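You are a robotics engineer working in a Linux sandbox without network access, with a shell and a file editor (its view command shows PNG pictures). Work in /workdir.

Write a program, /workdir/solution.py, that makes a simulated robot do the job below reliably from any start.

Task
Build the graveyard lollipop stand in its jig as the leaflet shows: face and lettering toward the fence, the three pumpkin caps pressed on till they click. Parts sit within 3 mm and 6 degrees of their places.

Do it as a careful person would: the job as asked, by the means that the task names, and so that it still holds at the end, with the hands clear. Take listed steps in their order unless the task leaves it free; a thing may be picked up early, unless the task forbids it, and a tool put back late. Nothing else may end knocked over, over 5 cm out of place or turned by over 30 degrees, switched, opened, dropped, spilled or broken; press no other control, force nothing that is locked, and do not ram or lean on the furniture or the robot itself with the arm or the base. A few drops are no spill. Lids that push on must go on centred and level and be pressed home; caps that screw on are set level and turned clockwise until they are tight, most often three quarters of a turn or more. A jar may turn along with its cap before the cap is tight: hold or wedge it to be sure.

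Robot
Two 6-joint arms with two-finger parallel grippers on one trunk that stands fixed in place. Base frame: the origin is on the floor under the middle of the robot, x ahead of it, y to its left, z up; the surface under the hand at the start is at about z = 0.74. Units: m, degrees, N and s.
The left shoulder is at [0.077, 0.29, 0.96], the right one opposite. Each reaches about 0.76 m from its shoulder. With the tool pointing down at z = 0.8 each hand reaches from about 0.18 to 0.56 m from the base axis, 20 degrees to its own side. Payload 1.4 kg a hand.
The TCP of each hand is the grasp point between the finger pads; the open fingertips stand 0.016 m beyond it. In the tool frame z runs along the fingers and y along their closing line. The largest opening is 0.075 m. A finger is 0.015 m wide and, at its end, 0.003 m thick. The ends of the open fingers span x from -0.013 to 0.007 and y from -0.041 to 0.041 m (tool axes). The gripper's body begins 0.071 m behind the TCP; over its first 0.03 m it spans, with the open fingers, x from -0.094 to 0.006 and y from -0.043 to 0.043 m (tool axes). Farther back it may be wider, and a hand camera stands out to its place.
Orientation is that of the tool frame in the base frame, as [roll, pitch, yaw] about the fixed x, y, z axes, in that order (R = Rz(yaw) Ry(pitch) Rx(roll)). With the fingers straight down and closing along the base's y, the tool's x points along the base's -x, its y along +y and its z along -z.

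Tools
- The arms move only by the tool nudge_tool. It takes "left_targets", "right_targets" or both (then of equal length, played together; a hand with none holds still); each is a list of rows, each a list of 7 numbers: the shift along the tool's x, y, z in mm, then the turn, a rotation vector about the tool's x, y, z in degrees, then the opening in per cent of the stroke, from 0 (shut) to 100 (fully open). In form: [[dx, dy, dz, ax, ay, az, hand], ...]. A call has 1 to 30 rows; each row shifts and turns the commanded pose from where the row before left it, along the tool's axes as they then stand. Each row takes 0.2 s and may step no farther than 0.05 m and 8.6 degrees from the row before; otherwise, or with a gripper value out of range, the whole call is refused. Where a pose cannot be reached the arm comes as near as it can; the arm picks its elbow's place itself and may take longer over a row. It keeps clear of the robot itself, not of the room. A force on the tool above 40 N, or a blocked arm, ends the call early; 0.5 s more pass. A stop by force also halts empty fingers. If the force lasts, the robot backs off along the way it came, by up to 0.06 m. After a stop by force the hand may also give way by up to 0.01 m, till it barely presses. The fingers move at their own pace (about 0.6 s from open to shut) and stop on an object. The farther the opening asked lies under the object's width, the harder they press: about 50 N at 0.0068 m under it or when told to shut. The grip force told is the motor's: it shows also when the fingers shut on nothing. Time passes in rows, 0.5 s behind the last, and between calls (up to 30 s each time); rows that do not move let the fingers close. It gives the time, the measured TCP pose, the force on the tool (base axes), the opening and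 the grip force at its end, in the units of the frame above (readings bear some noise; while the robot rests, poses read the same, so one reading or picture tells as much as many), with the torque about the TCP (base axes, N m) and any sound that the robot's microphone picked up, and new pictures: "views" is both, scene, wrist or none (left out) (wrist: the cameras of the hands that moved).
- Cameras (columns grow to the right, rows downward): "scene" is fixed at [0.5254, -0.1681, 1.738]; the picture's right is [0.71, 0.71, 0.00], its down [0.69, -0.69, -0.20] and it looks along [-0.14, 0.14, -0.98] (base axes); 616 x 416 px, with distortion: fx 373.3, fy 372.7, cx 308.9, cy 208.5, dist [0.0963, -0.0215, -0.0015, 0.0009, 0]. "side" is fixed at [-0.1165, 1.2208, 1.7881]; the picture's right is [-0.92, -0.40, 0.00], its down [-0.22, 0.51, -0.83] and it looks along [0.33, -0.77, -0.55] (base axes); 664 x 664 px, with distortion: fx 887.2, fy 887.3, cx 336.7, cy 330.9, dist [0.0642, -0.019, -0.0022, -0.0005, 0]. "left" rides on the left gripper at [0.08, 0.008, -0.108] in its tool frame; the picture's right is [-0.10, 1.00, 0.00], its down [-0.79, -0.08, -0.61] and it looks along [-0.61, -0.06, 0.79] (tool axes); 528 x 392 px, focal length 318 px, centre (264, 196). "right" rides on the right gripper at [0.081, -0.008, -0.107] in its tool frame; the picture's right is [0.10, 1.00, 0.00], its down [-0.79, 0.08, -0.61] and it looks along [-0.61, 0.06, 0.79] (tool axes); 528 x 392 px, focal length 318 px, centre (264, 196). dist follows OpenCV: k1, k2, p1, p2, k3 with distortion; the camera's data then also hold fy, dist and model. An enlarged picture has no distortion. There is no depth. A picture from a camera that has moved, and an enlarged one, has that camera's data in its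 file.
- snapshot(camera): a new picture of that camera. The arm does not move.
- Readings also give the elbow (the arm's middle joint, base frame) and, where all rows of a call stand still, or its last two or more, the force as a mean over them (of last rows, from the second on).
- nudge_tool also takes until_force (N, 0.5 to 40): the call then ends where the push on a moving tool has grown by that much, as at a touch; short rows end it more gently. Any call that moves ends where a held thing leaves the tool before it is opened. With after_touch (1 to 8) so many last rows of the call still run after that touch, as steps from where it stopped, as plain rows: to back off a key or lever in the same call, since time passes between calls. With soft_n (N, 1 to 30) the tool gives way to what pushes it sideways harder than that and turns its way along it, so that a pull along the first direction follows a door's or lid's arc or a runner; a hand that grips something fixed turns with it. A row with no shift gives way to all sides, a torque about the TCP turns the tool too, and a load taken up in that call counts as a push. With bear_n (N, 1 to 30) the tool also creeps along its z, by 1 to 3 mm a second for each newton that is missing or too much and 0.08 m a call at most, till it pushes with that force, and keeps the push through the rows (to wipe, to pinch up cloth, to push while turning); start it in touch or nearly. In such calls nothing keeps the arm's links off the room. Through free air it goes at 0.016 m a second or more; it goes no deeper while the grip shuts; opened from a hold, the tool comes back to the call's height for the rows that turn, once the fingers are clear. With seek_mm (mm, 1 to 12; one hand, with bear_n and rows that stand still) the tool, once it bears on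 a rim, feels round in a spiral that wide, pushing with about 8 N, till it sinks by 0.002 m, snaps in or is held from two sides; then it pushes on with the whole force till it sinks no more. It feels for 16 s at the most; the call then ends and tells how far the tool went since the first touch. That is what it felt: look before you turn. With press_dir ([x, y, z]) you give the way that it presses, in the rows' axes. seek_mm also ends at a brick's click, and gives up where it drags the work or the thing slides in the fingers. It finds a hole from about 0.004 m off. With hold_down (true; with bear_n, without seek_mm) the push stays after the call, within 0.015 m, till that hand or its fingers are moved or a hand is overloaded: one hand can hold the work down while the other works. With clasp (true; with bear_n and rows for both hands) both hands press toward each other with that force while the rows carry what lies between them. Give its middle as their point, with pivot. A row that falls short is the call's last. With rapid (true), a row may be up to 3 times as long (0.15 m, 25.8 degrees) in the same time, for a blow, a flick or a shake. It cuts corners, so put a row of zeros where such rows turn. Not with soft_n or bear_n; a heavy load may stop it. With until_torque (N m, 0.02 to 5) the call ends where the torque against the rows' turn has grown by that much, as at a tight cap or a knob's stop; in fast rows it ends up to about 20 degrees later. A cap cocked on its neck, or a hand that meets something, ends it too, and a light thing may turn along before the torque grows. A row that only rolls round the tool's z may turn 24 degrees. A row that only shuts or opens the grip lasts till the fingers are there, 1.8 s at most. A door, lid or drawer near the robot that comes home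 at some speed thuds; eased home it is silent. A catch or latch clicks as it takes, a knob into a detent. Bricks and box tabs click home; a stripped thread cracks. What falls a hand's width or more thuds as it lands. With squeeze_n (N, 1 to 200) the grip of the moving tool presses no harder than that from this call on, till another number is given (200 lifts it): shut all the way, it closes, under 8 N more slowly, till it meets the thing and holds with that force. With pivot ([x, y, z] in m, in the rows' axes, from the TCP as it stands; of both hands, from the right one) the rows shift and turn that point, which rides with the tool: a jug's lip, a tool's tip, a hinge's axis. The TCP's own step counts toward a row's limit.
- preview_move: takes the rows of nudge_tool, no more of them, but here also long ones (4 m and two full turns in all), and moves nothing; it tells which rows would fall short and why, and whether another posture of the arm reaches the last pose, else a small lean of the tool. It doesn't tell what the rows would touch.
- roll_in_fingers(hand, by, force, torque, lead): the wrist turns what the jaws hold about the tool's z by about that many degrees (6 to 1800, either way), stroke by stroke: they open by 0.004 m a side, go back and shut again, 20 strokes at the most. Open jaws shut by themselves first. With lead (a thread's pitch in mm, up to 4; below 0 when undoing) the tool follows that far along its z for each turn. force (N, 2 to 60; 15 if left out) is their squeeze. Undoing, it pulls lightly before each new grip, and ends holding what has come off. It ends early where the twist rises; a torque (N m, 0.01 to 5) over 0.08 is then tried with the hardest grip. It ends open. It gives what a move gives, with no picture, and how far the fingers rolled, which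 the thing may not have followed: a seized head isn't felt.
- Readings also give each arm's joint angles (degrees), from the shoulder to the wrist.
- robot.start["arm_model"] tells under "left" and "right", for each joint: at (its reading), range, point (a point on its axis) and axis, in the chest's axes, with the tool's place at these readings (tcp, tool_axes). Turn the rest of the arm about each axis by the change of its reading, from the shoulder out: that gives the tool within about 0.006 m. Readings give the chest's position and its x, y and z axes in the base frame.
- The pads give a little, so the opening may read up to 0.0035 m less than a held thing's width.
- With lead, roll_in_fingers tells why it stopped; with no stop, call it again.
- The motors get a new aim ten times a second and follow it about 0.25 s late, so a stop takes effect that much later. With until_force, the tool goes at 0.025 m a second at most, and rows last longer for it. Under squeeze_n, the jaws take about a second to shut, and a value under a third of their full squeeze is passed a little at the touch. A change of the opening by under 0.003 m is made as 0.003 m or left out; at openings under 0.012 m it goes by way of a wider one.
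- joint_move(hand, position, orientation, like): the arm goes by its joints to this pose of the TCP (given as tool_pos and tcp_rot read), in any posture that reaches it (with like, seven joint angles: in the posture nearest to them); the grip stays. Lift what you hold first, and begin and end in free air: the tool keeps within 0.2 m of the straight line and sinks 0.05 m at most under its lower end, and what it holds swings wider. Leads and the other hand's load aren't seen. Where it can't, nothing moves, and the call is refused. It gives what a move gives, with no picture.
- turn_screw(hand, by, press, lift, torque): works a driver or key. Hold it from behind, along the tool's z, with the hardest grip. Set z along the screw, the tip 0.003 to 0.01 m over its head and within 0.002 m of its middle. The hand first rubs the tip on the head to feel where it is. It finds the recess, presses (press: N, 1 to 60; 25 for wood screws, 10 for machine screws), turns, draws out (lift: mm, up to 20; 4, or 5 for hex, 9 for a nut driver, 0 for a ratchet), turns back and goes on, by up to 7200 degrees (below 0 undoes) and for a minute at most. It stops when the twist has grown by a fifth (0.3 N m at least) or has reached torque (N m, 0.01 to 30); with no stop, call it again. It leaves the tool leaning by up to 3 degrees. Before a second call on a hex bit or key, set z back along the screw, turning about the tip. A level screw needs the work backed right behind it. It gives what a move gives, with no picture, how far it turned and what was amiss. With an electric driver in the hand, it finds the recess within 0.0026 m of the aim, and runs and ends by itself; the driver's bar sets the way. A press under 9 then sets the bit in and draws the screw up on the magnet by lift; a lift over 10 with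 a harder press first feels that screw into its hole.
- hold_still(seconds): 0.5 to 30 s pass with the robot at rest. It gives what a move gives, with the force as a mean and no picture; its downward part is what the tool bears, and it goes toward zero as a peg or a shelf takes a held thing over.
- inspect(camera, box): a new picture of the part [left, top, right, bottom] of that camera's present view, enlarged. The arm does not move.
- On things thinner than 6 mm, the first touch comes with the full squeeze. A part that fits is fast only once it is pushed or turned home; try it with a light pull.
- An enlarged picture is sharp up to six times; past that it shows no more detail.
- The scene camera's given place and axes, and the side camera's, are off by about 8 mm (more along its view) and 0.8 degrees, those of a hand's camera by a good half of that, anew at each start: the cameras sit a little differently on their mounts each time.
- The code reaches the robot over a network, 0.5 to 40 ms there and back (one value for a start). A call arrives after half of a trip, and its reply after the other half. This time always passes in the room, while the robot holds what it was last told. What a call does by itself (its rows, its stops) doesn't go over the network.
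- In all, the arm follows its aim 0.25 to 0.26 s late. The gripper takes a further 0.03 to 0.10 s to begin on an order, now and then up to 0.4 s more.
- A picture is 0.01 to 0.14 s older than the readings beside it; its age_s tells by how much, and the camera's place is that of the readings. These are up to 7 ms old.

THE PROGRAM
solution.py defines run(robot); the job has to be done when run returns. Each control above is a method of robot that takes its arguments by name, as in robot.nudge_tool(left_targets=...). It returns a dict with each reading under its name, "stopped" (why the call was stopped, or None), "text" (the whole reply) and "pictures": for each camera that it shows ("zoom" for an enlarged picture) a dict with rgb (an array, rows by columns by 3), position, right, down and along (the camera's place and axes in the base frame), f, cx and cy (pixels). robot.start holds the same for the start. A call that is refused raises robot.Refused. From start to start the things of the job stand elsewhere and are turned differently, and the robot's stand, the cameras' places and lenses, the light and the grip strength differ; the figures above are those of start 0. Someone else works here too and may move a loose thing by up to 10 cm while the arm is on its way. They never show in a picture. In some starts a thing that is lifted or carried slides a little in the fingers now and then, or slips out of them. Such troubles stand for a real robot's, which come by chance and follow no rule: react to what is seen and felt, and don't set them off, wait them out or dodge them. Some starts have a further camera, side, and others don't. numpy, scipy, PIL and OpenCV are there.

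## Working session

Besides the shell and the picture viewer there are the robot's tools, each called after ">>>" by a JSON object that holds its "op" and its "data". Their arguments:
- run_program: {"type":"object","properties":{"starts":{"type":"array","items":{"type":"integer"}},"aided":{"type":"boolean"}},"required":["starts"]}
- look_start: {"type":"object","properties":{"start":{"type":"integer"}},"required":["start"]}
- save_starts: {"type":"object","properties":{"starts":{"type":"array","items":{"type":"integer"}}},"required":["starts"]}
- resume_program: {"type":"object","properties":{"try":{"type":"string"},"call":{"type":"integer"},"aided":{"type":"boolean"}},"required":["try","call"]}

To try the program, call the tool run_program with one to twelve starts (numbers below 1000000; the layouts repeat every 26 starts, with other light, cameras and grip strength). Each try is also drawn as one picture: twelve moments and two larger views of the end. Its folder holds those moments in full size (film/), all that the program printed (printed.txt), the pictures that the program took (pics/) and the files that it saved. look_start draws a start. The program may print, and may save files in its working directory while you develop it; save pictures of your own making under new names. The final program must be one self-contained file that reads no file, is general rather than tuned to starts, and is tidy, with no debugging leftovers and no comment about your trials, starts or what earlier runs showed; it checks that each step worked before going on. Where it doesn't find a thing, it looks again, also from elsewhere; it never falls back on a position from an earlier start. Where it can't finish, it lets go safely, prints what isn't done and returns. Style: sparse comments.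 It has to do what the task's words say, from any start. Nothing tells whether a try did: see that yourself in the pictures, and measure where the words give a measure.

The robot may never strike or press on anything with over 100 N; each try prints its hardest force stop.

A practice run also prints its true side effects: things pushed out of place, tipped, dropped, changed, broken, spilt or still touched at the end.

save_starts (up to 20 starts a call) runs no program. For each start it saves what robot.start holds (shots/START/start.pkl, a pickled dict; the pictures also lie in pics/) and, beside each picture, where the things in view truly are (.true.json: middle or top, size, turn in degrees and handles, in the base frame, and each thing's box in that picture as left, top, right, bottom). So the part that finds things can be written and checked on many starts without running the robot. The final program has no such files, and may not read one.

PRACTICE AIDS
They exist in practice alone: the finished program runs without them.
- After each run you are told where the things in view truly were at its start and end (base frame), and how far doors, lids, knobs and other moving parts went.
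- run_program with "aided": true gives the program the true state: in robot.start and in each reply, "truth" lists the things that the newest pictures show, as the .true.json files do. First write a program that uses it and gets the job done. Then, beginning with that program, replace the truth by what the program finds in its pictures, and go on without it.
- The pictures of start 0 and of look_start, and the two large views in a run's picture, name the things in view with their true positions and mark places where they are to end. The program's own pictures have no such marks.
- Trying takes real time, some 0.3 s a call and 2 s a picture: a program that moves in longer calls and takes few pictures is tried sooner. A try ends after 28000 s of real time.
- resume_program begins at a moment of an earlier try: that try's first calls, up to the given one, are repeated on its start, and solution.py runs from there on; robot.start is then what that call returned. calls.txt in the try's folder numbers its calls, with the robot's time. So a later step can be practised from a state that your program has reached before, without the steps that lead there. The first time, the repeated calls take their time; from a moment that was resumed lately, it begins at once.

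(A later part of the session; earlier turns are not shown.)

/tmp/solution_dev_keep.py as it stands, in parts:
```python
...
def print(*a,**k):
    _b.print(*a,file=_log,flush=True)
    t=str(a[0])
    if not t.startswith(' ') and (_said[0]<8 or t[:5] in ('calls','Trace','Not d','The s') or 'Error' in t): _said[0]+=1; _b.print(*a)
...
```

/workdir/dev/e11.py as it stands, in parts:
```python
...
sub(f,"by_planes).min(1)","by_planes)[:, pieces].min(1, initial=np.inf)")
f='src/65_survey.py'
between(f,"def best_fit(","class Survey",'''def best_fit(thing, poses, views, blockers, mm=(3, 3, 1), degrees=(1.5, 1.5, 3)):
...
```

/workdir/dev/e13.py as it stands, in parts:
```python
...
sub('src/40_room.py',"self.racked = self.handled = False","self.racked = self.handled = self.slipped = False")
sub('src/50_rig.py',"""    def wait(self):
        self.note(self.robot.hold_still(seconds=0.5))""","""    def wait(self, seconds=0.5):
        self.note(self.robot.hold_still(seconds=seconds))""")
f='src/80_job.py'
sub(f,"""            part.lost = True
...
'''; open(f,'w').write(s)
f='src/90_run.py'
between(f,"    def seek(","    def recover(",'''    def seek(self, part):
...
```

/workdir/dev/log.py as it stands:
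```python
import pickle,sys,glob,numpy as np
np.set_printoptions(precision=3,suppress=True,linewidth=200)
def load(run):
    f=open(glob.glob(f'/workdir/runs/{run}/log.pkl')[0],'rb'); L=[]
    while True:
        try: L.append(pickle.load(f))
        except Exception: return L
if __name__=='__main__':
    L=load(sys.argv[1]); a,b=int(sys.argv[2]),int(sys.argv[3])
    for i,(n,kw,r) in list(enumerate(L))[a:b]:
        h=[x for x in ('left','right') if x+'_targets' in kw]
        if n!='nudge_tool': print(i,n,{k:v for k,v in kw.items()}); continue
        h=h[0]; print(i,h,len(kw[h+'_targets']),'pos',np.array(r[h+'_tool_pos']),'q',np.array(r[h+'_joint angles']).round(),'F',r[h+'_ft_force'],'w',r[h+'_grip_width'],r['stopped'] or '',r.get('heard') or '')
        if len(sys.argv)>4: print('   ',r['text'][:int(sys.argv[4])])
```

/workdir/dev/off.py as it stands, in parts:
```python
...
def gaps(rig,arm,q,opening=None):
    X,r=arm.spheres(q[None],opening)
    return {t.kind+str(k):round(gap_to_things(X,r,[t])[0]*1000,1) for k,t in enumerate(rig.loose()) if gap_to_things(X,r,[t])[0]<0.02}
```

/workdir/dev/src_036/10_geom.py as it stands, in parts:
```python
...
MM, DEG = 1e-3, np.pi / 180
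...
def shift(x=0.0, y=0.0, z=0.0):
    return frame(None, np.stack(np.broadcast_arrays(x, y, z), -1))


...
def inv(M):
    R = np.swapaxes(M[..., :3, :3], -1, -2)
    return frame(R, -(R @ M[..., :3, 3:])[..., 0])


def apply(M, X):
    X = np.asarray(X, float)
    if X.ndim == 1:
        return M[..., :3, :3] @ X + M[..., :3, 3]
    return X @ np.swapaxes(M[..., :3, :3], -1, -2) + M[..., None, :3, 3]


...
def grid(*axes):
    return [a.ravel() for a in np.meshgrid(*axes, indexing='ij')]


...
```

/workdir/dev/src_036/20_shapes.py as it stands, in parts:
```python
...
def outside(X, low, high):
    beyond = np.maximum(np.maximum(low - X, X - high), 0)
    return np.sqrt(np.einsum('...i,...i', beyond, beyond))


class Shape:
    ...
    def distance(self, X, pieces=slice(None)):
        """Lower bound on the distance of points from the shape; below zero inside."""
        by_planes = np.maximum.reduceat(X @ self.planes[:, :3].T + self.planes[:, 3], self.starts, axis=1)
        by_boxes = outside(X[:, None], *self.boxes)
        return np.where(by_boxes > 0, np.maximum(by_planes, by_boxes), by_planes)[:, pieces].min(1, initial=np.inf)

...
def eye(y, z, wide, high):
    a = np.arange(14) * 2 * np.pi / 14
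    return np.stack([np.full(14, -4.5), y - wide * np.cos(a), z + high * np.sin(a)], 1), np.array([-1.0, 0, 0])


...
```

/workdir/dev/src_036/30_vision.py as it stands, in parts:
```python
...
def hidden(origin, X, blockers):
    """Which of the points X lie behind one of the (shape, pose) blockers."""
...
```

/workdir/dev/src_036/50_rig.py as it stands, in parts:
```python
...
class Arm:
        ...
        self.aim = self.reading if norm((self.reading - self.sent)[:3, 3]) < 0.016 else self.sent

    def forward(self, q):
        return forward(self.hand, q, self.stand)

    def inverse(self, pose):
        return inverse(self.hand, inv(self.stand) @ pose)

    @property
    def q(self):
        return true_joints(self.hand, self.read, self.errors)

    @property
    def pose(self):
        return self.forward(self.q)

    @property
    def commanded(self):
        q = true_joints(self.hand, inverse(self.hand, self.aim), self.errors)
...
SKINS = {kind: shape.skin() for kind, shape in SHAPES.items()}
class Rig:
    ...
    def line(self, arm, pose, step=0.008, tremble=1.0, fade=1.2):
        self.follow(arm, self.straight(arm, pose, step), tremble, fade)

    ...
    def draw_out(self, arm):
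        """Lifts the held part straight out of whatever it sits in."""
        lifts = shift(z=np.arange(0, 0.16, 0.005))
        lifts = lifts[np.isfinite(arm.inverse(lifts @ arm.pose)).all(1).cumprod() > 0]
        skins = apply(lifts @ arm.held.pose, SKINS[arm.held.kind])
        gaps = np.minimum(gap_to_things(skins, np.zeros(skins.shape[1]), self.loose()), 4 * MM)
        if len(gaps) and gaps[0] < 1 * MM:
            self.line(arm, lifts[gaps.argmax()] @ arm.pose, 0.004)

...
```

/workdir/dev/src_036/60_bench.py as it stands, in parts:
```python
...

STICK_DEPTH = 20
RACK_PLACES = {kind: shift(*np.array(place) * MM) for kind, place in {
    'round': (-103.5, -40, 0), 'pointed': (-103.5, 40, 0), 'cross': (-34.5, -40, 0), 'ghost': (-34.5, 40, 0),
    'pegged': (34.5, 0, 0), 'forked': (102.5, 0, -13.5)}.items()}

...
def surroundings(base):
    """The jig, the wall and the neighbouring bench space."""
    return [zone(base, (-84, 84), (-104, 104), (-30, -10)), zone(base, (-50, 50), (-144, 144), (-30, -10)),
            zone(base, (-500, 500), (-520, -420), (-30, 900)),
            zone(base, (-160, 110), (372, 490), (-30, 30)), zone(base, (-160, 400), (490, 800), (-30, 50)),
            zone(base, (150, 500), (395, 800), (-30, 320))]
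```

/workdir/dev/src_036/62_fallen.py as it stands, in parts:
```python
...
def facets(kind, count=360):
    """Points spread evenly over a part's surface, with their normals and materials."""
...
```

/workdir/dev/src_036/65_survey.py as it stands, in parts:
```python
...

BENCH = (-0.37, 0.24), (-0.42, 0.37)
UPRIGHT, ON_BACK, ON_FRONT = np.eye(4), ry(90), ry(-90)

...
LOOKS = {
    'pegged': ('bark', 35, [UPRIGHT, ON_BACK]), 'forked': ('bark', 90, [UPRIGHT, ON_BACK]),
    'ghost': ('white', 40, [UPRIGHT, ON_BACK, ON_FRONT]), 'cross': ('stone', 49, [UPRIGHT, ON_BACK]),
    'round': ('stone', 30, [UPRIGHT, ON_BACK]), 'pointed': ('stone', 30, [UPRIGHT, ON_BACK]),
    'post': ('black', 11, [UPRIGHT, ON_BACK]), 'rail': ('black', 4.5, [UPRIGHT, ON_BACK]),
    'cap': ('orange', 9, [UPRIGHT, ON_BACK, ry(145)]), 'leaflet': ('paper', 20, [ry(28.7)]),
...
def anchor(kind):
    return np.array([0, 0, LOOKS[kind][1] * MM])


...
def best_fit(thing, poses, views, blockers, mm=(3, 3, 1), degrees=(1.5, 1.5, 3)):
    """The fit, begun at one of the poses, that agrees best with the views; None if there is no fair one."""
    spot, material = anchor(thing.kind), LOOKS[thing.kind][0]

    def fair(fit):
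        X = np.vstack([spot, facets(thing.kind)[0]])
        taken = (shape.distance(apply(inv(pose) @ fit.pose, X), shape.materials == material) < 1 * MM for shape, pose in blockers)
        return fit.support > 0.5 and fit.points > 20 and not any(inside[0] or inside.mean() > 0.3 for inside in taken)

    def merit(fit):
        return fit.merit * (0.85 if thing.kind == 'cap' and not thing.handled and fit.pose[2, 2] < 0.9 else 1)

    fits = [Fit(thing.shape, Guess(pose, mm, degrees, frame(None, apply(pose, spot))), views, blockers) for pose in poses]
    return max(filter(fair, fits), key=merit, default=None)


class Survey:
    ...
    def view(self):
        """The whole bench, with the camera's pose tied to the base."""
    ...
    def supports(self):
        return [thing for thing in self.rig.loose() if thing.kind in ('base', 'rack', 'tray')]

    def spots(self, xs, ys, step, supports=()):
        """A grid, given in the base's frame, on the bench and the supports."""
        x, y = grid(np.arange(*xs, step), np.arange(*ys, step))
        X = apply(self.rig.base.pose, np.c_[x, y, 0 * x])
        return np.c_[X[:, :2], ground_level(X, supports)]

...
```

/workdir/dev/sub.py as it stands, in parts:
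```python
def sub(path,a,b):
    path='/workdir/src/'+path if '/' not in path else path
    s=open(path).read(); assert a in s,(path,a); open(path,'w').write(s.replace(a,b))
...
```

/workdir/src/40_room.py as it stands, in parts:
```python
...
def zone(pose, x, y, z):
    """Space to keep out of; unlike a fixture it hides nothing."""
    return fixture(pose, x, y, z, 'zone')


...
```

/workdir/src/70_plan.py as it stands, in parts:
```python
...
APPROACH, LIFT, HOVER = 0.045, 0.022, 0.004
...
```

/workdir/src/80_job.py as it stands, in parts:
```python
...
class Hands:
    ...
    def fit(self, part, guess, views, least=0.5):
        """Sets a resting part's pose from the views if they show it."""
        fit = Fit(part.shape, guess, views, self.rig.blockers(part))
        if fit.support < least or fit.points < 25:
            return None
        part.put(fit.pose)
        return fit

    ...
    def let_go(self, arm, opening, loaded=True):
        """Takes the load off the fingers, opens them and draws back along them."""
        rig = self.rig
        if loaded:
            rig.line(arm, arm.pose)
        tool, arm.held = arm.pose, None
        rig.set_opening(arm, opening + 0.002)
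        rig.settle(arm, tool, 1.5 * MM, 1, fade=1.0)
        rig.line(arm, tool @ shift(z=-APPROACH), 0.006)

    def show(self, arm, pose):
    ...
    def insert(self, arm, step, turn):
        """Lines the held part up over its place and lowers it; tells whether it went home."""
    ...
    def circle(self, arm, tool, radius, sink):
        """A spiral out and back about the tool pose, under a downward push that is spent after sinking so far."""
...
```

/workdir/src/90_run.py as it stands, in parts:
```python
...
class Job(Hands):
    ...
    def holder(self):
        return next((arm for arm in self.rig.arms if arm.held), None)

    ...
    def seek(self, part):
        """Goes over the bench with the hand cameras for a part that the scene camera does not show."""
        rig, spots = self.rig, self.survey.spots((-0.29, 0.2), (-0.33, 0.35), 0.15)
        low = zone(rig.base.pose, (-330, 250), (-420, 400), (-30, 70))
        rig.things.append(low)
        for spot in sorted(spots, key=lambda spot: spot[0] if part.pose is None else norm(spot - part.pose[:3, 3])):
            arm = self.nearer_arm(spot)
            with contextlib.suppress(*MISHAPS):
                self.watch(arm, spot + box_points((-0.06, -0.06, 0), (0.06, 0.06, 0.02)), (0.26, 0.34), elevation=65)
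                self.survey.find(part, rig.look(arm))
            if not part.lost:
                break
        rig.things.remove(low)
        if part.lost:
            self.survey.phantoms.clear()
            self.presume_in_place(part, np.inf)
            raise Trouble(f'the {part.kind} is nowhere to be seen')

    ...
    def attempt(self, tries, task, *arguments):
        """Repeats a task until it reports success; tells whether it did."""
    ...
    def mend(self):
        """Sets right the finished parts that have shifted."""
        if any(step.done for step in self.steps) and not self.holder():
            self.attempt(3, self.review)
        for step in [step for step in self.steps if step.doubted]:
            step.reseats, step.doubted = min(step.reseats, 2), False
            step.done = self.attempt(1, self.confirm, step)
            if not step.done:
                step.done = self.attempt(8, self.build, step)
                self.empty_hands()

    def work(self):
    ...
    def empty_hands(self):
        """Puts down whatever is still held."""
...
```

```bash
cd /workdir && python3 - <<'EOF'
import pickle,numpy as np,json,glob
np.set_printoptions(precision=3,suppress=True,linewidth=200)
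L=pickle.load(open('layouts.pkl','rb')) if glob.glob('layouts.pkl') else pickle.load(open('dev/layouts.pkl','rb'))
print(type(L), (list(L.items())[0] if isinstance(L,dict) else L[0]).__repr__()[:600])
EOF
ls runs/037_start41/survey_* | head -20 | tr '\n' ' '; grep -n "find post\|survey lost" runs/037_start41/trace.txt | head -20
```

```text
<class 'dict'> (0, {'base': array([[ 1.   , -0.001,  0.   ,  0.501],
       [ 0.001,  1.   ,  0.   , -0.034],
       [ 0.   ,  0.   ,  1.   ,  0.766],
       [ 0.   ,  0.   ,  0.   ,  1.   ]]), 'cam': array([[ 0.713,  0.688, -0.137,  0.529],
       [ 0.701, -0.7  ,  0.137, -0.173],
       [-0.002, -0.193, -0.981,  1.732],
       [ 0.   ,  0.   ,  0.   ,  1.   ]]), 'truth': [{'name': 'pegged tree half', 'centre': [0.513, -0.289, 0.816], 'size': [0.084, 0.009, 0.143], 'yaw': -101.0, 'tilt': 0, 'foot_top_z': [0.745, 0.888], 'box': [252, 302, 285, 326]}, {'name': 'forked tree half', 'centre': [0.579, -0.302, 0.8
runs/037_start41/survey_0137.jpg runs/037_start41/survey_0143.jpg runs/037_start41/survey_0217.jpg runs/037_start41/survey_0223.jpg runs/037_start41/survey_0294.jpg runs/037_start41/survey_0300.jpg runs/037_start41/survey_0388.jpg runs/037_start41/survey_0561.jpg runs/037_start41/survey_0710.jpg runs/037_start41/survey_0821.jpg runs/037_start41/survey_0964.jpg runs/037_start41/survey_1094.jpg runs/037_start41/survey_1186.jpg runs/037_start41/survey_1284.jpg runs/037_start41/survey_1369.jpg runs/037_start41/survey_1467.jpg runs/037_start41/survey_1552.jpg runs/037_start41/survey_1723.jpg runs/037_start41/survey_1767.jpg runs/037_start41/survey_1806.jpg 5:    find post (np.float64(0.92), array([144., -20.,  -3.]), 0)
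6:    find post (np.float64(0.64), array([-190.,  344.,   -3.]), 0)
7:    find post (np.float64(0.33), array([-112.,  -99.,  -20.]), 90)
11:  [137] survey lost: ['post']
13:    find post (np.float64(0.33), array([-112.,  -99.,  -20.]), 90)
14:  [143] survey lost: ['post']
33:    find post (np.float64(0.34), array([-112.,  -99.,  -20.]), 90)
34:  [217] survey lost: ['post']
35:    find post (np.float64(0.32), array([-112.,  -99.,  -20.]), 90)
36:  [223] survey lost: ['post']
53:    find post (np.float64(0.34), array([-112.,  -99.,  -20.]), 90)
54:  [294] survey lost: ['post']
57:    find post (np.float64(0.34), array([-112.,  -99.,  -20.]), 90)
58:  [300] survey lost: ['post']
80:    find post (np.float64(0.33), array([-112.,  -99.,  -20.]), 90)
81:  [388] survey lost: ['post']
137:    find post (np.float64(0.27), array([-112.,  -88.,  -20.]), 90)
138:  [561] survey lost: ['post']
176:    find post (np.float64(0.29), array([-112.,  -87.,  -20.]), 90)
177:  [710] survey lost: ['post']
```

View /workdir/runs/037_start41/film.png

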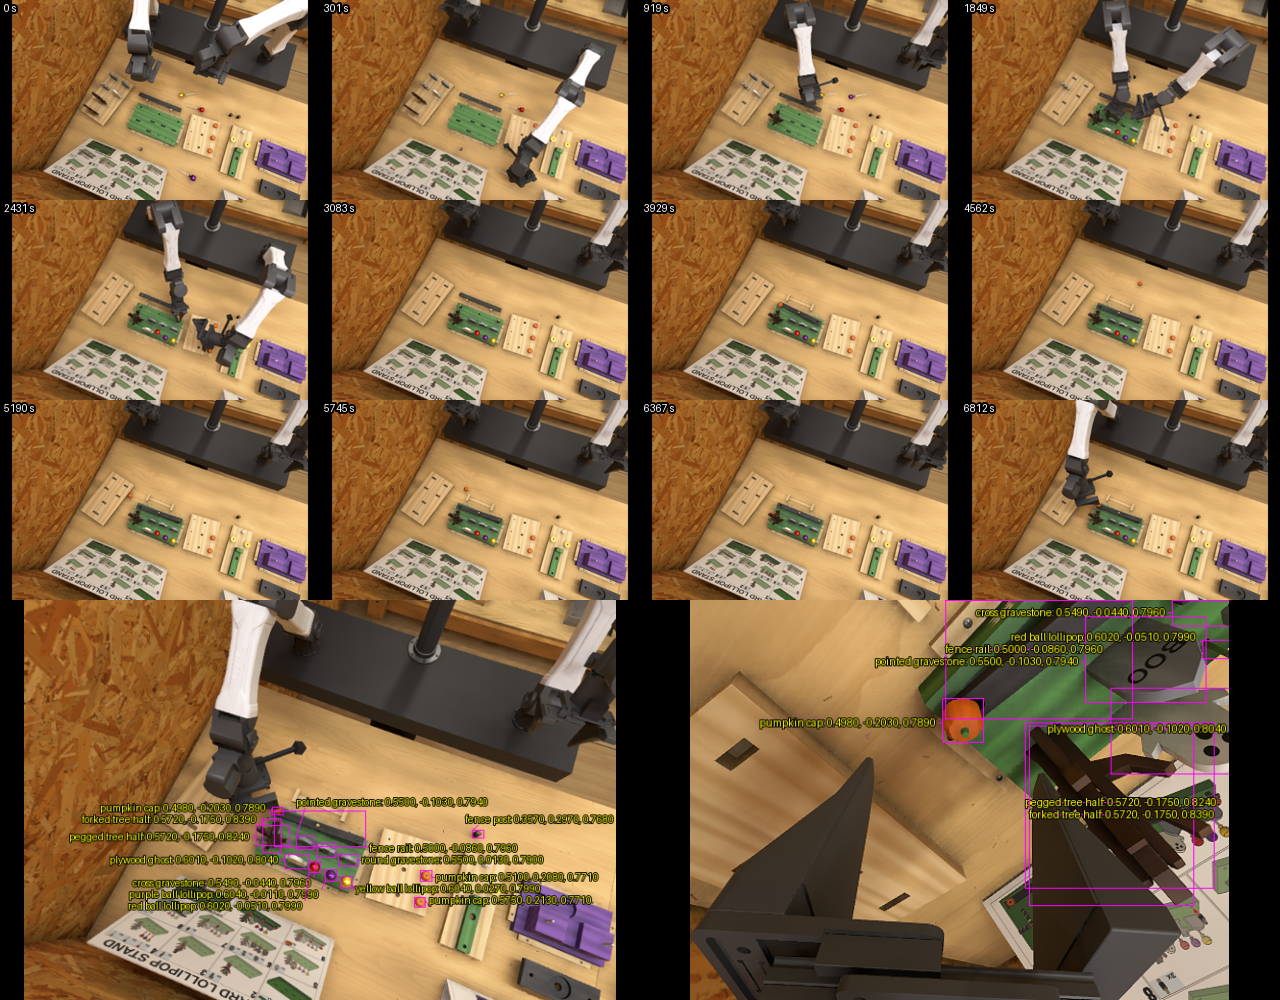

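```bash
cd /workdir && python3 - <<'EOF'
import pickle,numpy as np,json,glob
import cv2
np.set_printoptions(precision=0,suppress=True,linewidth=200)
L=pickle.load(open('layouts.pkl','rb')) if glob.glob('layouts.pkl') else pickle.load(open('dev/layouts.pkl','rb'))
im=np.full((800,1100,3),255,np.uint8)
def px(x,y): return int(550-y),int(400-x)
P=[]
for k,v in L.items():
    b=v['base'][:3,3]
    for t in v['truth']:
        p=(np.array(t['centre'])-b)*1000
        n=t['name']
        c=(0,0,0) if 'post' in n else (0,0,255) if 'lolli' in n else (0,140,255) if 'cap' in n else (255,0,0) if 'rail' in n else (150,150,150)
        cv2.circle(im,px(*p[:2]),4,c,-1)
        if 'post' in n or 'lolli' in n: P.append((*p[:2],*np.array(t['centre'][:2])*1000))
P=np.array(P); print(P.min(0),P.max(0)); print(P[np.argsort(-P[:,1])[:6]]); print(P[np.argsort(-P[:,0])[:6]]); print(P[np.argsort(P[:,0])[:6]])
for (x0,x1),(y0,y1),c in [((-370,240),(-420,370),(0,160,0)),((-70,70),(-130,130),(0,160,0)),((-160,110),(372,490),(200,0,200)),((-160,400),(490,800),(200,0,200)),((150,500),(395,800),(200,0,200))]:
    cv2.rectangle(im,px(x0,y0),px(x1,y1),c,1)
cv2.imwrite('/tmp/s.png',im)
EOF
```

```text
[-302. -135.  199. -227.] [182. 382. 761. 297.]
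[[-194.  382.  357.  297.]
 [-190.  344.  361.  259.]
 [-288.  333.  263.  248.]
 [  92.  331.  594.  246.]
 [ 176.  328.  727.  242.]
 [-251.  327.  250.  193.]]
[[182. 176. 733.  91.]
 [176. 328. 727. 242.]
 [167. 226. 718. 141.]
 [161. 279. 712. 194.]
 [159. 271. 761. 187.]
 [151. 231. 701. 196.]]
[[-302.   83.  199.   49.]
 [-301.  253.  200.  219.]
 [-300.  138.  301.   52.]
 [-295.  241.  206.  158.]
 [-288.  333.  263.  248.]
 [-280.  219.  321.  185.]]
```

View /tmp/s.png

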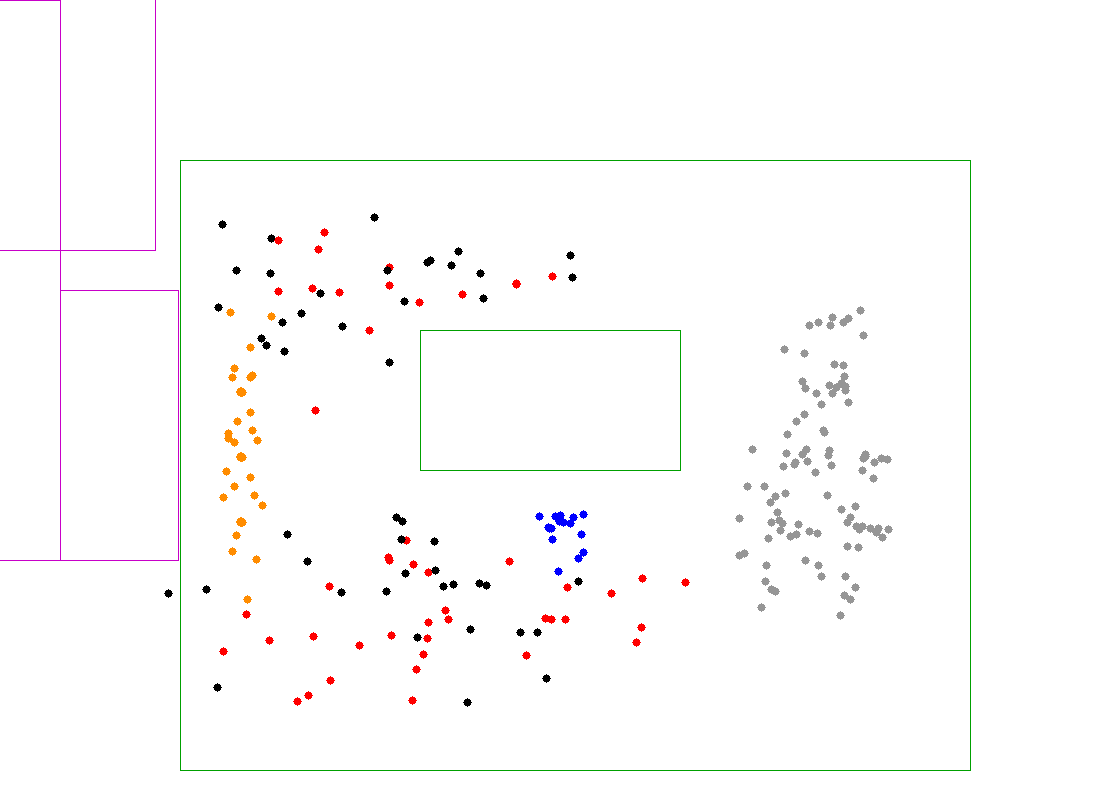

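View /workdir/runs/037_start41/survey_0137.jpg

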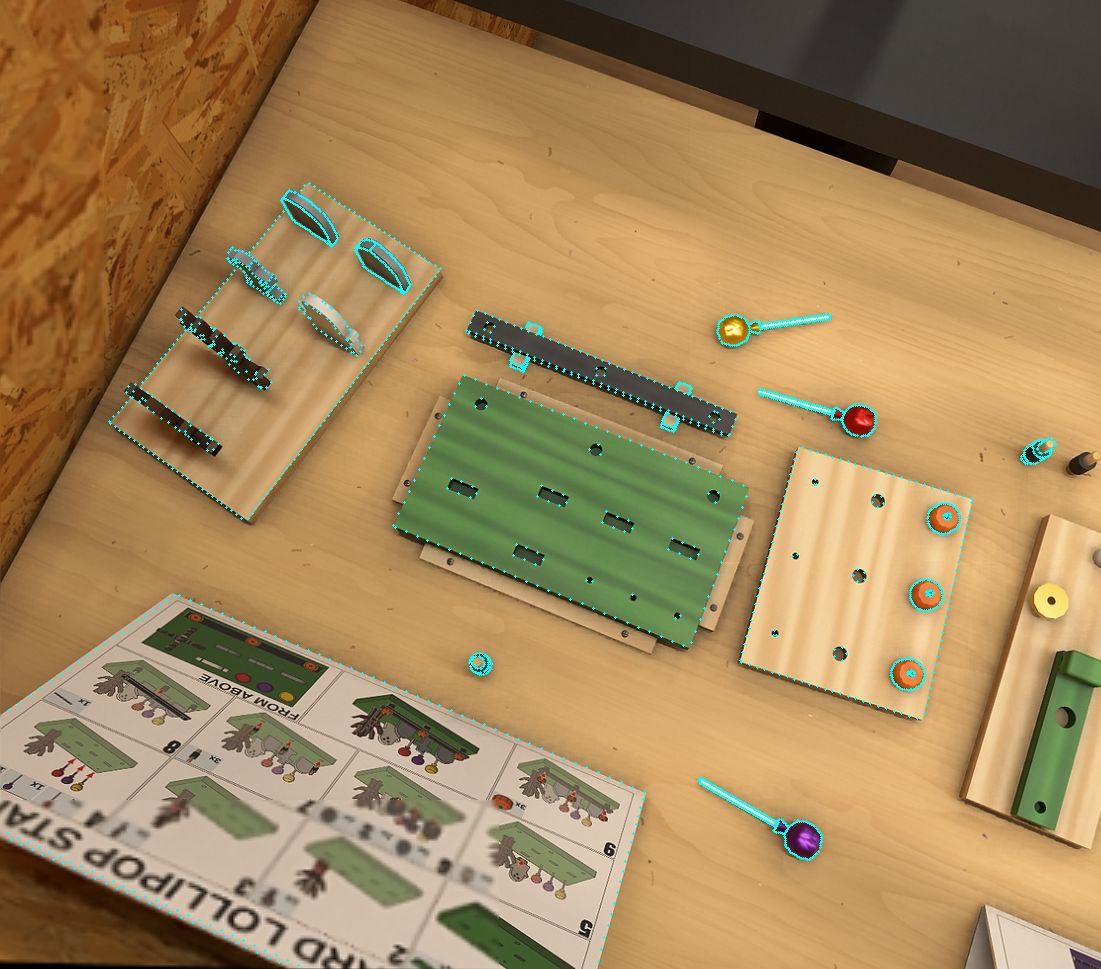

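```bash
cd /workdir && for s in 34 62 53; do grep -B7 -A3 "^out of reach" runs/037_start$s/trace.txt | grep -v "fit .*base" | cut -c1-130; echo ==; done; python3 dev/log.py 037_start41 1746 1757 | grep -v preview | cut -c1-150; for s in 34 62 53 54 56; do echo $s $(grep -v "^ " runs/037_start$s/trace.txt | tr '\n' ';'); grep -c "SHORT" runs/037_start$s/trace.txt; done
```

```text
      fit 31 purple sup 0.37/0.36 n 770 z [ 0.2 -0.2  0.3 -0.7 -0.4  0.8] sd 1.89
      fit 32 purple sup 0.51/0.47 n 782 z [ 0.3 -0.1  0.2 -0.1 -0.1  0.2] sd 1.66
      stretched 8.7
      rough (0.014,) inf
  [153] pick left purple w26 play 14 tilt 51 at [-5.  3. 89.]
      fit 33 purple sup 0.98/0.98 n 213 z [ 0.2 -0.2 -0.3 -0.1  0.1  0. ] sd 2.78
      fit 34 purple sup 0.95/0.93 n 1067 z [-0.1  0.   0.   0.1  0.1 -0.1] sd 1.25
out of reach
  [163] recover 
  [174] survey lost: []
  [174] examine purple [127.  71. -14.] tilt 83
==
      fit 386 cap sup 0.87/0.87 n 459 z [ 0.5  0.2 -0.5 -0.   0.1 -0.1] sd 0.54
    hover [ 0.7 -0.3 15. ] [ 0.7 -0.3 15.   0.4 -0.6 -0.1] F [ 1.2 -0.8  0.3] w 21.6 
    lower 6.0 [-1.4  0.6  8.9  0.3  0.3  0. ] F [ 1.2 -1.3  0.6] w 21.6 
    lower -0.1 [-0.5  0.7  2.9  0.2  0.1 -0.1] F [0.4 0.1 1.1] w 21.6 
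    push 10 [498.9 -24.8 817.5] F [ 0.4 -0.6  9.4] w 21.6 
    push 17 [498.3 -23.3 814.1] F [ 0.3 -0.2 15. ] w 21.6 CLICK
  [2055] let_go left w 21.6 F [ 2.1 -1.   0.9]
out of reach
  [2060] recover 
  [2075] survey lost: []
  [2075] examine cap [-52. 105.  43.] tilt 1
==
    lower 3.9 [ 0.6  1.3 10.6  0.6 -0.2  0.1] F [ 1.4 -0.7  1.6] w 22.8 
    lower 1.6 [ 0.3  1.6 10.5  0.7 -0.4  0.1] F [-1.6  1.3  0.8] w 22.8 
    circle 10.5 [-0.9 -0.   8.7 -0.1 -0.1  0. ] F [ 0.1 -1.9  0.1] w 22.8 
    lower -0.3 [-0.3  1.8  2.3  0.4 -0.4 -0.1] F [ 1.1 -1.2  1.2] w 22.8 
    push 10 [448.9 -28.5 822.2] F [1.9 0.  8.7] w 22.8 
    push 17 [448.5 -27.6 819.7] F [ 0.9 -0.4 13.6] w 22.8 CLICK
  [2270] let_go left w 22.8 F [ 0.6 -0.2 -0.3]
out of reach
  [2275] recover 
  [2288] survey lost: []
  [2288] examine cap [-51. 105.  41.] tilt 1
==
1747 right 14 pos [ 0.599 -0.01   0.873] q [ 30.  60.   0.  44.  44.  81. -62.] F [-1.3, 0.7, -0.1] w 0.04  
1749 right 12 pos [ 0.599 -0.011  0.869] q [ 30.  60.   0.  44.  44.  82. -62.] F [1.6, 1.4, -0.4] w 0.04  
1751 right 11 pos [ 0.608 -0.003  0.856] q [ 30.  66.   0.  37.  46.  82. -62.] F [-0.1, 0.5, -0.1] w 0.04  
1753 right 9 pos [ 0.606 -0.003  0.851] q [ 30.  65.   0.  39.  44.  81. -62.] F [-2.4, -0.2, -0.7] w 0.04  
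1754 hold_still {'seconds': 0.5}
1755 snapshot {'camera': 'right'}
1756 inspect {'camera': 'right', 'box': [116, 22, 450, 270]}
34 out of reach;The stand is built.;calls 2191 real 3397 in calls 2546;
0
62 out of reach;The stand is built.;calls 2135 real 3141 in calls 2343;
0
53 out of reach;The stand is built.;calls 2436 real 3778 in calls 2876;
0
54 The stand is built.;calls 2161 real 3348 in calls 2482;
0
56 The stand is built.;calls 3042 real 4371 in calls 3426;
0
```

```bash
cd /workdir && cat src/62_fallen.py; sed -n 185,245p src/10_geom.py; for s in 34 62 53 54 56; do grep "checkpoint" runs/037_start$s/trace.txt | awk '{printf "%s:%s ",$2,$4}'; echo; done
```

```text
# ------------------------------------------------------------ fallen parts

@functools.lru_cache(None)
def facets(kind, count=360):
    """Points spread evenly over a part's surface, with their normals and materials."""
    shape = SHAPES[kind]
    hulls = [ConvexHull(corners) for corners in shape.corners]
    T = np.vstack([hull.points[hull.simplices] for hull in hulls])
    normals = np.vstack([hull.equations[:, :3] for hull in hulls])
    materials = np.repeat(shape.materials, [hull.nsimplex for hull in hulls])
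    area = np.cumsum(norm(np.cross(T[:, 1] - T[:, 0], T[:, 2] - T[:, 0]), axis=1))
    k = np.searchsorted(area, (np.arange(count) + 0.5) / count * area[-1])
    X = (RNG.dirichlet((1, 1, 1), count)[..., None] * T[k]).sum(1)
    outer = shape.distance(X + 0.5 * MM * normals[k]) > 0
    return X[outer].astype(np.float32), normals[k][outer].astype(np.float32), materials[k][outer]


def silhouettes(view, solids):
    """Mask of the (shape, pose) solids in a view."""
    mask = np.zeros(view.size[::-1], np.float32)
    for shape, pose in solids:
        for corners in shape.corners:
            local = apply(inv(view.eye.pose) @ pose, corners)
            if local[:, 2].min() > 0.02:
                cv2.fillConvexPoly(mask, cv2.convexHull(view.pixels(local).astype(np.int32)), 1)
    return mask


def changes(view, raw, centre):
    """How surely each pixel of a view differs, by more than a shadow, from an earlier picture."""
    before = cv2.warpAffine(raw, np.c_[np.eye(2), view.centre - centre], tuple(view.size), borderMode=cv2.BORDER_REPLICATE)
    change = cv2.GaussianBlur(np.log((view.raw + 8.0) / (before + 8.0)), (0, 0), 1.0).astype(np.float32)
    return np.clip(np.hypot(change.std(2) / 0.05, change.mean(2) / 0.4) - 0.8, 0, 1)


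class Evidence:
    """How far each pixel of a view speaks for or against a part; those that show other solids say nothing."""

    def __init__(self, kind, view, solids, changed=None):
        self.kind, self.view = kind, view
        free = 1 - silhouettes(view, [*solids, *view.eye.blockers])
        ground = np.max([view.colour(material) for material in ('bench', 'pine', 'green')], 0) + 0.05
        self.votes = {}
        for material in set(facets(kind)[2]):
            like = view.colour(material) / (view.colour(material) + ground)
            self.votes[material] = free * (like - 0.45 if changed is None else changed * (like + 0.15) - 0.45)

    def score(self, poses, blur):
        """The votes on the part's silhouette at each pose, blurred by so many metres."""
        view, (X, normals, materials) = self.view, facets(self.kind)
        poses = (inv(view.eye.pose) @ poses).astype(np.float32)
        pixels = blur * view.f / np.median(poses[:, 2, 3])
        blurred = [(materials == material, cv2.GaussianBlur(votes, (0, 0), pixels)) for material, votes in self.votes.items()]
        scores = []
        for local in np.array_split(poses, len(poses) // 1000 + 1):
            uv = view.pixels(X @ local[:, :3, :3].transpose(0, 2, 1) + local[:, None, :3, 3])
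            facing = np.maximum(-np.einsum('ni,nij->nj', unit(local[:, :3, 3]), local[:, :3, :3]) @ normals.T, 0)
            scores.append(sum((facing[:, of] * sample(votes, uv[:, of])).sum(1) for of, votes in blurred))
        return 4 * np.concatenate(scores) / len(X)


def tumbled_poses(kind, near, evidence, count=10):
    """The likeliest poses, however turned, of a part whose middle is near the point; and the best one's score."""
    radius, X = SHAPES[kind].radius, facets(kind)[0]
    size, middle = min(radius, 0.06), frame(None, X.mean(0))
    turns = Rotation.from_quat(RNG.standard_normal((16000, 4))).as_matrix()
    families = frame(turns, RNG.normal(near, (radius / 6, radius / 6, 0.02), (len(turns), 3)))[:, None] @ inv(middle)
    for spread, kept in zip(np.geomspace(0.2, 0.02, 12), np.geomspace(600, 150, 12).astype(int)):
        poses = families.reshape(-1, 4, 4)
        lowest = (X[::3] @ poses[:, 2, :3].T).min(0) + poses[:, 2, 3] - TABLE_Z
        scores = (np.mean([each.score(poses, spread * size / 2) for each in evidence], 0)
                  - 20 * np.maximum(-lowest, 0) - np.maximum(lowest - 0.03, 0)).reshape(len(families), -1)
        best = np.argsort(-scores.max(1))[:kept]
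        poses = families[best, scores[best].argmax(1)]
        steps = RNG.normal(0, spread, (kept * 16, 6)) * np.repeat((size / 2, 1.5), 3)
        steps[::16] = 0
        families = poses[:, None] @ middle @ motion(steps).reshape(kept, 16, 4, 4) @ inv(middle)
    found = []
    for pose in poses:
        if all(np.percentile(cKDTree(apply(pose, X)).query(apply(other, X))[0], 95) > 0.002 + size / 10
               or angle(pose[:3, 2], other[:3, 2]) > 40 for other in found):
            found.append(pose)
    return found[:count], scores.max()


    w = apply(M, [-ASIDE, 0, -REACH]) - mount(hand)
    turn = np.arctan2(w[..., 1], w[..., 0]) / DEG
    R = rz(-turn) @ M
    lean = np.arcsin(np.clip(-R[..., 1, 2], -1, 1)) / DEG
    pitch = np.arctan2(R[..., 0, 2], R[..., 2, 2]) / DEG % 360
    R = rx(-lean) @ ry(-pitch) @ R
    roll = np.arctan2(R[..., 1, 0], R[..., 0, 0]) / DEG
    u = np.hypot(w[..., 0], w[..., 1]) - SHOULDER - WRIST * np.sin(pitch * DEG)
    v = w[..., 2] - WRIST * np.cos(pitch * DEG)
    return s * turn, np.arctan2(u, v), np.hypot(u, v), pitch, 90 + s * lean, s * roll


def compose(first, slope, length, pitch, fifth, sixth):
    k = (length ** 2 - UPPER ** 2 - LOWER ** 2) / (2 * UPPER * LOWER)
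    bend = np.arccos(np.where(np.abs(k) <= 1, k, np.nan))
    lift = (slope - np.arctan2(LOWER * np.sin(bend), UPPER + LOWER * np.cos(bend))) / DEG
    elbow = bend / DEG + STRAIGHT
    return np.stack([first, lift, elbow, pitch - lift - elbow, fifth, sixth], -1)


def inverse(hand, M):
    """Joint angles for tool poses; NaN where the arm is too short."""
    return compose(*decompose(hand, M))


def displaced(hand, q, by, sign=1):
    """Joint angles with the tool shifted. Along a nearly straight arm the shift fades away."""
    first, slope, length, *rest = decompose(hand, frame(None, sign * by) @ forward(hand, q))
    before = np.sqrt(UPPER ** 2 + LOWER ** 2 + 2 * UPPER * LOWER * np.cos((q[..., 2] - STRAIGHT) * DEG))
    soft = 2 * MM + 0.7 * np.maximum(by[..., 0], 0)
    slack = soft * np.log1p(np.expm1((UPPER + LOWER - before) / soft) * np.exp((before - length) / soft))
    return compose(first, slope, UPPER + LOWER - np.maximum(slack, 1e-9), *rest)


def wrist_radius(q):
    """How far the wrist stands before the first joint's axis."""
    leans = np.cumsum(q[..., 1:4], -1) - (0, STRAIGHT, 0)
    return SHOULDER + np.sin(leans * DEG) @ (UPPER, LOWER, WRIST)


def jacobian(hand, q):
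    """Shift and turn of the tool, in base axes, per radian of each joint."""
    tool = forward(hand, q)
    moved = twist(inv(tool) @ forward(hand, q + 0.01 * np.eye(6))) / (0.01 * DEG)
    return np.c_[moved[:, :3] @ tool[:3, :3].T, moved[:, 3:] @ tool[:3, :3].T].T


def gravity(q):
    """Rough load on each joint, N m."""
    wrist = 1.5 * np.sin(q[..., 1:4].sum(-1) * DEG)
    elbow = wrist + 5.1 * np.sin((q[..., 1] + q[..., 2] - STRAIGHT) * DEG)
    shoulder = elbow + 8.5 * np.sin(q[..., 1] * DEG)
    zero = np.zeros_like(wrist)
    return np.stack([zero, shoulder, elbow, wrist, zero, zero], -1)


def tool_pose(yaw, tilt, roll=0.0):
    """Fingers down, then leant by tilt toward the heading yaw."""
    return rz(yaw) @ ry(180 - np.asarray(tilt, float)) @ rz(roll)


w:133 0:330 1:410 2:527 3:652 4:762 5:866 6:975 7:1067 8:1163 9:1257 10:1350 11:1438 12:1526 13:1758 14:1947 15:2041 
w:136 0:210 1:294 2:417 3:557 4:660 5:854 6:960 7:1050 8:1139 9:1241 10:1338 11:1432 12:1537 13:1656 14:1821 15:1932 
w:123 0:198 1:280 2:408 3:677 4:812 5:925 6:1079 7:1167 8:1251 9:1345 10:1436 11:1530 12:1636 13:1967 14:2067 15:2159 
w:126 0:214 1:306 2:425 3:527 4:748 5:917 6:1123 7:1219 8:1307 9:1401 10:1496 11:1589 12:1689 13:1814 14:1920 15:2021 
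w:135 0:308 1:392 2:551 3:723 4:1022 5:1160 6:1472 7:1576 8:1662 9:1800 10:1915 11:2009 12:2105 13:2461 14:2631 15:2803 
```

```bash
cd /workdir && cat > /tmp/p3.py <<'EOF'
import sys; sys.path.insert(0,'dev')
from sub import sub
sub('src/60_bench.py','''STICK_DEPTH = 20
''','''STICK_DEPTH = 20
BENCH = (-0.37, 0.24), (-0.42, 0.54)
OTHER_KIT = ((-160, 110), (372, 490), (-30, 30)), ((-160, 400), (490, 800), (-30, 50)), ((150, 500), (395, 800), (-30, 320))
''')
sub('src/60_bench.py','''    """The jig, the wall and the neighbouring bench space."""
    return [zone(base, (-84, 84), (-104, 104), (-30, -10)), zone(base, (-50, 50), (-144, 144), (-30, -10)),
            zone(base, (-500, 500), (-520, -420), (-30, 900)),
            zone(base, (-160, 110), (372, 490), (-30, 30)), zone(base, (-160, 400), (490, 800), (-30, 50)),
            zone(base, (150, 500), (395, 800), (-30, 320))]
''','''    """The jig, the wall and the other kit."""
    return [zone(base, (-84, 84), (-104, 104), (-30, -10)), zone(base, (-50, 50), (-144, 144), (-30, -10)),
            zone(base, (-500, 500), (-520, -420), (-30, 900)), *(zone(base, *box) for box in OTHER_KIT)]
''')
sub('src/65_survey.py','''BENCH = (-0.37, 0.24), (-0.42, 0.37)
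''','')
sub('src/65_survey.py','''        """A grid, given in the base's frame, on the bench and the supports."""
        x, y = grid(np.arange(*xs, step), np.arange(*ys, step))
        X = apply(self.rig.base.pose, np.c_[x, y, 0 * x])
''','''        """A grid, given in the base's frame, on the bench and the supports; it leaves out the other kit."""
        x, y = grid(np.arange(*xs, step), np.arange(*ys, step))
        X = np.c_[x, y, 0 * x]
        X = apply(self.rig.base.pose, X[np.all([outside(X, *np.transpose(box) * MM) > 0 for box in OTHER_KIT], 0)])
''')
sub('src/65_survey.py','''    spot, material = anchor(thing.kind), LOOKS[thing.kind][0]

    def fair(fit):
        X = np.vstack([spot, facets(thing.kind)[0]])
        taken = (shape.distance(apply(inv(pose) @ fit.pose, X), shape.materials == material) < 1 * MM for shape, pose in blockers)
        return fit.support > 0.5 and fit.points > 20 and not any(inside[0] or inside.mean() > 0.3 for inside in taken)
''','''    spot, material = anchor(thing.kind), LOOKS[thing.kind][0]
    alike = [(shape, pose) for shape, pose in blockers if material in shape.materials]

    def distinct(fit):
        """Whether the fit is more than a known thing of that material over again."""
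        X = apply(fit.pose, np.vstack([spot, facets(thing.kind)[0]]))
        within = (shape.distance(apply(inv(pose), X), shape.materials == material) < 1 * MM for shape, pose in alike)
        in_line = (hidden(lens, lens + 1.5 * (X - lens), alike) for lens in (view.eye.pose[:3, 3] for view in views))
        return not any(each[0] or each.mean() > 0.3 for each in within) and any(each.mean() < 0.5 for each in in_line)

    def fair(fit):
        return fit.support > 0.5 and fit.points > 20 and distinct(fit)
''')
sub('src/90_run.py',"self.survey.spots((-0.29, 0.2), (-0.33, 0.35), 0.15)","self.survey.spots((-0.29, 0.2), (-0.33, 0.5), 0.15)")
sub('src/90_run.py',"low = zone(rig.base.pose, (-330, 250), (-420, 400), (-30, 70))","low = zone(rig.base.pose, (-330, 250), (-420, 540), (-30, 70))")
sub('src/90_run.py','''        """Sets right the finished parts that have shifted."""
        if any(step.done for step in self.steps) and not self.holder():
            self.attempt(3, self.review)
        for step in [step for step in self.steps if step.doubted]:
            step.reseats, step.doubted = min(step.reseats, 2), False
            step.done = self.attempt(1, self.confirm, step)
            if not step.done:
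                step.done = self.attempt(8, self.build, step)
                self.empty_hands()
''','''        """Sets right the finished parts that have shifted, and then looks them over once more."""
        for _ in range(2):
            if any(step.done for step in self.steps) and not self.holder():
                self.attempt(3, self.review)
            doubted = [step for step in self.steps if step.doubted]
            for step in doubted:
                step.reseats, step.doubted = min(step.reseats, 2), False
                step.done = self.attempt(1, self.confirm, step)
            shifted = [step for step in doubted if not step.done]
            for step in shifted:
                step.done = self.attempt(8, self.build, step)
                self.empty_hands()
            if not shifted:
                break
''')
sub('src/50_rig.py','''        lifts = shift(z=np.arange(0, 0.16, 0.005))
        lifts = lifts[np.isfinite(arm.inverse(lifts @ arm.pose)).all(1).cumprod() > 0]
        skins = apply(lifts @ arm.held.pose, SKINS[arm.held.kind])
''','''        tools = arm.reachable(shift(z=np.arange(0, 0.16, 0.005)) @ arm.pose)
        skins = apply(tools @ arm.grip, SKINS[arm.held.kind])
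''')
sub('src/50_rig.py',"self.line(arm, lifts[gaps.argmax()] @ arm.pose, 0.004)","self.line(arm, tools[gaps.argmax()], 0.004)")
sub('src/50_rig.py','''    @property
    def q(self):
''','''    def reachable(self, poses):
        """The poses before the first that is out of reach."""
        return poses[np.isfinite(self.inverse(poses)).all(1).cumprod() > 0]

    @property
    def q(self):
''')
sub('src/80_job.py','''        rig.line(arm, tool @ shift(z=-APPROACH), 0.006)
''','''        rig.line(arm, arm.reachable(tool @ shift(z=-np.linspace(0, APPROACH, 7)))[-1], 0.006)
''')
EOF
python3 /tmp/p3.py && ./build.sh dev/trace.py dev/harness.py; grep -n "def outside" -A5 src/*.py; grep -n "def hidden" -A16 src/*.py; grep -n "MISHAPS =" src/*.py; cat dev/sv.py | head -30; sed -n 1,158p src/20_shapes.py | grep -n "'black'\|'pine'\|'wood'" | cut -c1-150
```

```text
2986 solution.py
src/20_shapes.py:3:def outside(X, low, high):
src/20_shapes.py-4-    beyond = np.maximum(np.maximum(low - X, X - high), 0)
src/20_shapes.py-5-    return np.sqrt(np.einsum('...i,...i', beyond, beyond))
src/20_shapes.py-6-
src/20_shapes.py-7-
src/20_shapes.py-8-class Shape:
src/30_vision.py:97:def hidden(origin, X, blockers):
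src/30_vision.py-98-    """Which of the points X lie behind one of the (shape, pose) blockers."""
src/30_vision.py-99-    out = np.zeros(len(X), bool)
src/30_vision.py-100-    length = norm(X - origin, axis=1)
src/30_vision.py-101-    rays = unit(X - origin)
src/30_vision.py-102-    for shape, pose in blockers:
src/30_vision.py-103-        to = apply(pose, shape.middle) - origin
src/30_vision.py-104-        near = ~out & (norm(np.cross(rays, to), axis=1) < shape.radius) & (norm(to) - shape.radius < length)
src/30_vision.py-105-        if near.any():
src/30_vision.py-106-            depth = shape.cast(apply(inv(pose), origin), rays[near] @ pose[:3, :3])[0]
src/30_vision.py-107-            out[near] = depth < length[near] - 1.5 * MM
src/30_vision.py-108-    return out
src/30_vision.py-109-
src/30_vision.py-110-
src/30_vision.py-111-RIM, FOLD, MARK = range(3)
src/30_vision.py-112-
src/30_vision.py-113-
src/10_geom.py:31:MISHAPS = Trouble, ValueError, IndexError, cv2.error
exec(open('/workdir/dev/lib.py').read())
LAY=pickle.load(open('/workdir/dev/layouts.pkl','rb')); SV=[0,1,2,3,4,5,6,7,8,10,11,13,14]
def rundir(s): return _g.glob(f'/workdir/runs/02[23]_start{s}')[0]
def scene(s):
    pic,m,bal,fb,arms=pickle.load(open(rundir(s)+'/scene.pkl','rb')); base=pickle.load(open(rundir(s)+'/bal.pkl','rb'))[1]
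    bl=[]
    for h,q,w in arms:
        a=Arm(h); a.read=q; a.width=w; bl+=a.blockers()
    eye=Eye(Guess(camera_pose(pic),8,0.8),bal,bl); eye.guess=Guess(base@inv(fb)@camera_pose(pic),(3,3,8),0.6)
    wide,v=View(pic,eye),View(m,eye); f=sight(eye,SHAPES['base'],base,[v])
    D=base@inv(shift(*LAY[s]['base'][:2,3],BASE_Z)); truth=[Thing(k,D@M) for k,M in map(truepose,LAY[s]['truth'])]
    return wide,v,base,truth,f
def surveyed(s,show=False):
    w,v,b,T,f=scene(s); rig=Rig(Fake(s)); rig.first_base=b; rig.base=Thing('base',b); rig.things+=[rig.base]+surroundings(b)
    parts=[Thing(st.kind) for st in leaflet_steps()]
    S=Survey(rig,parts,v.eye.pose,v.eye.balance); sc={}; S.trace=lambda p,x:sc.__setitem__(p,x.merit if x else 0)
    S.update(v,parts); return rig,S,parts,T,v,sc
107:TAB = [('wood', block((-4.5, 4.5), (-12, 12), (-13.8, 0)) + block((-3.4, 3.4), (-10.9, 10.9), (-15,)))]
138:    'post': Shape([('wood', lathe([(4.8, -14), (4.8, 0)])), ('black', lathe([(7.5, 0), (7.5, 22)])),
139:                   ('wood', lathe([(4, 22), (4, 41), (3, 42)]))]),
140:    'rail': Shape([('black', block((-10, 10), (-122, 122), (0, 9)))], [ring(0, y, 9, 4.8) for _, y in POST_HOLES]),
143:    'rack': Shape([('pine', block((-135.5, 135.5), (-75, 75), (-19.5, 0)))], floor=-1),
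144:    'tray': Shape([('pine', block((-92.5, 92.5), (-75, 75), (-19.5, 0)))],
146:    'blocks': Shape([('pine', block((-20, 20), (y - 6, y + 6), (-11.5, 0))) for y in (-71, 71)]),
151:FINGER = Shape(made_of('black', [
155:PALM = Shape(made_of('black', [block((-94, 6), (-43, 43), (-87, -63)), block((-94, -16), (-28, 28), (-200, -87)),
```

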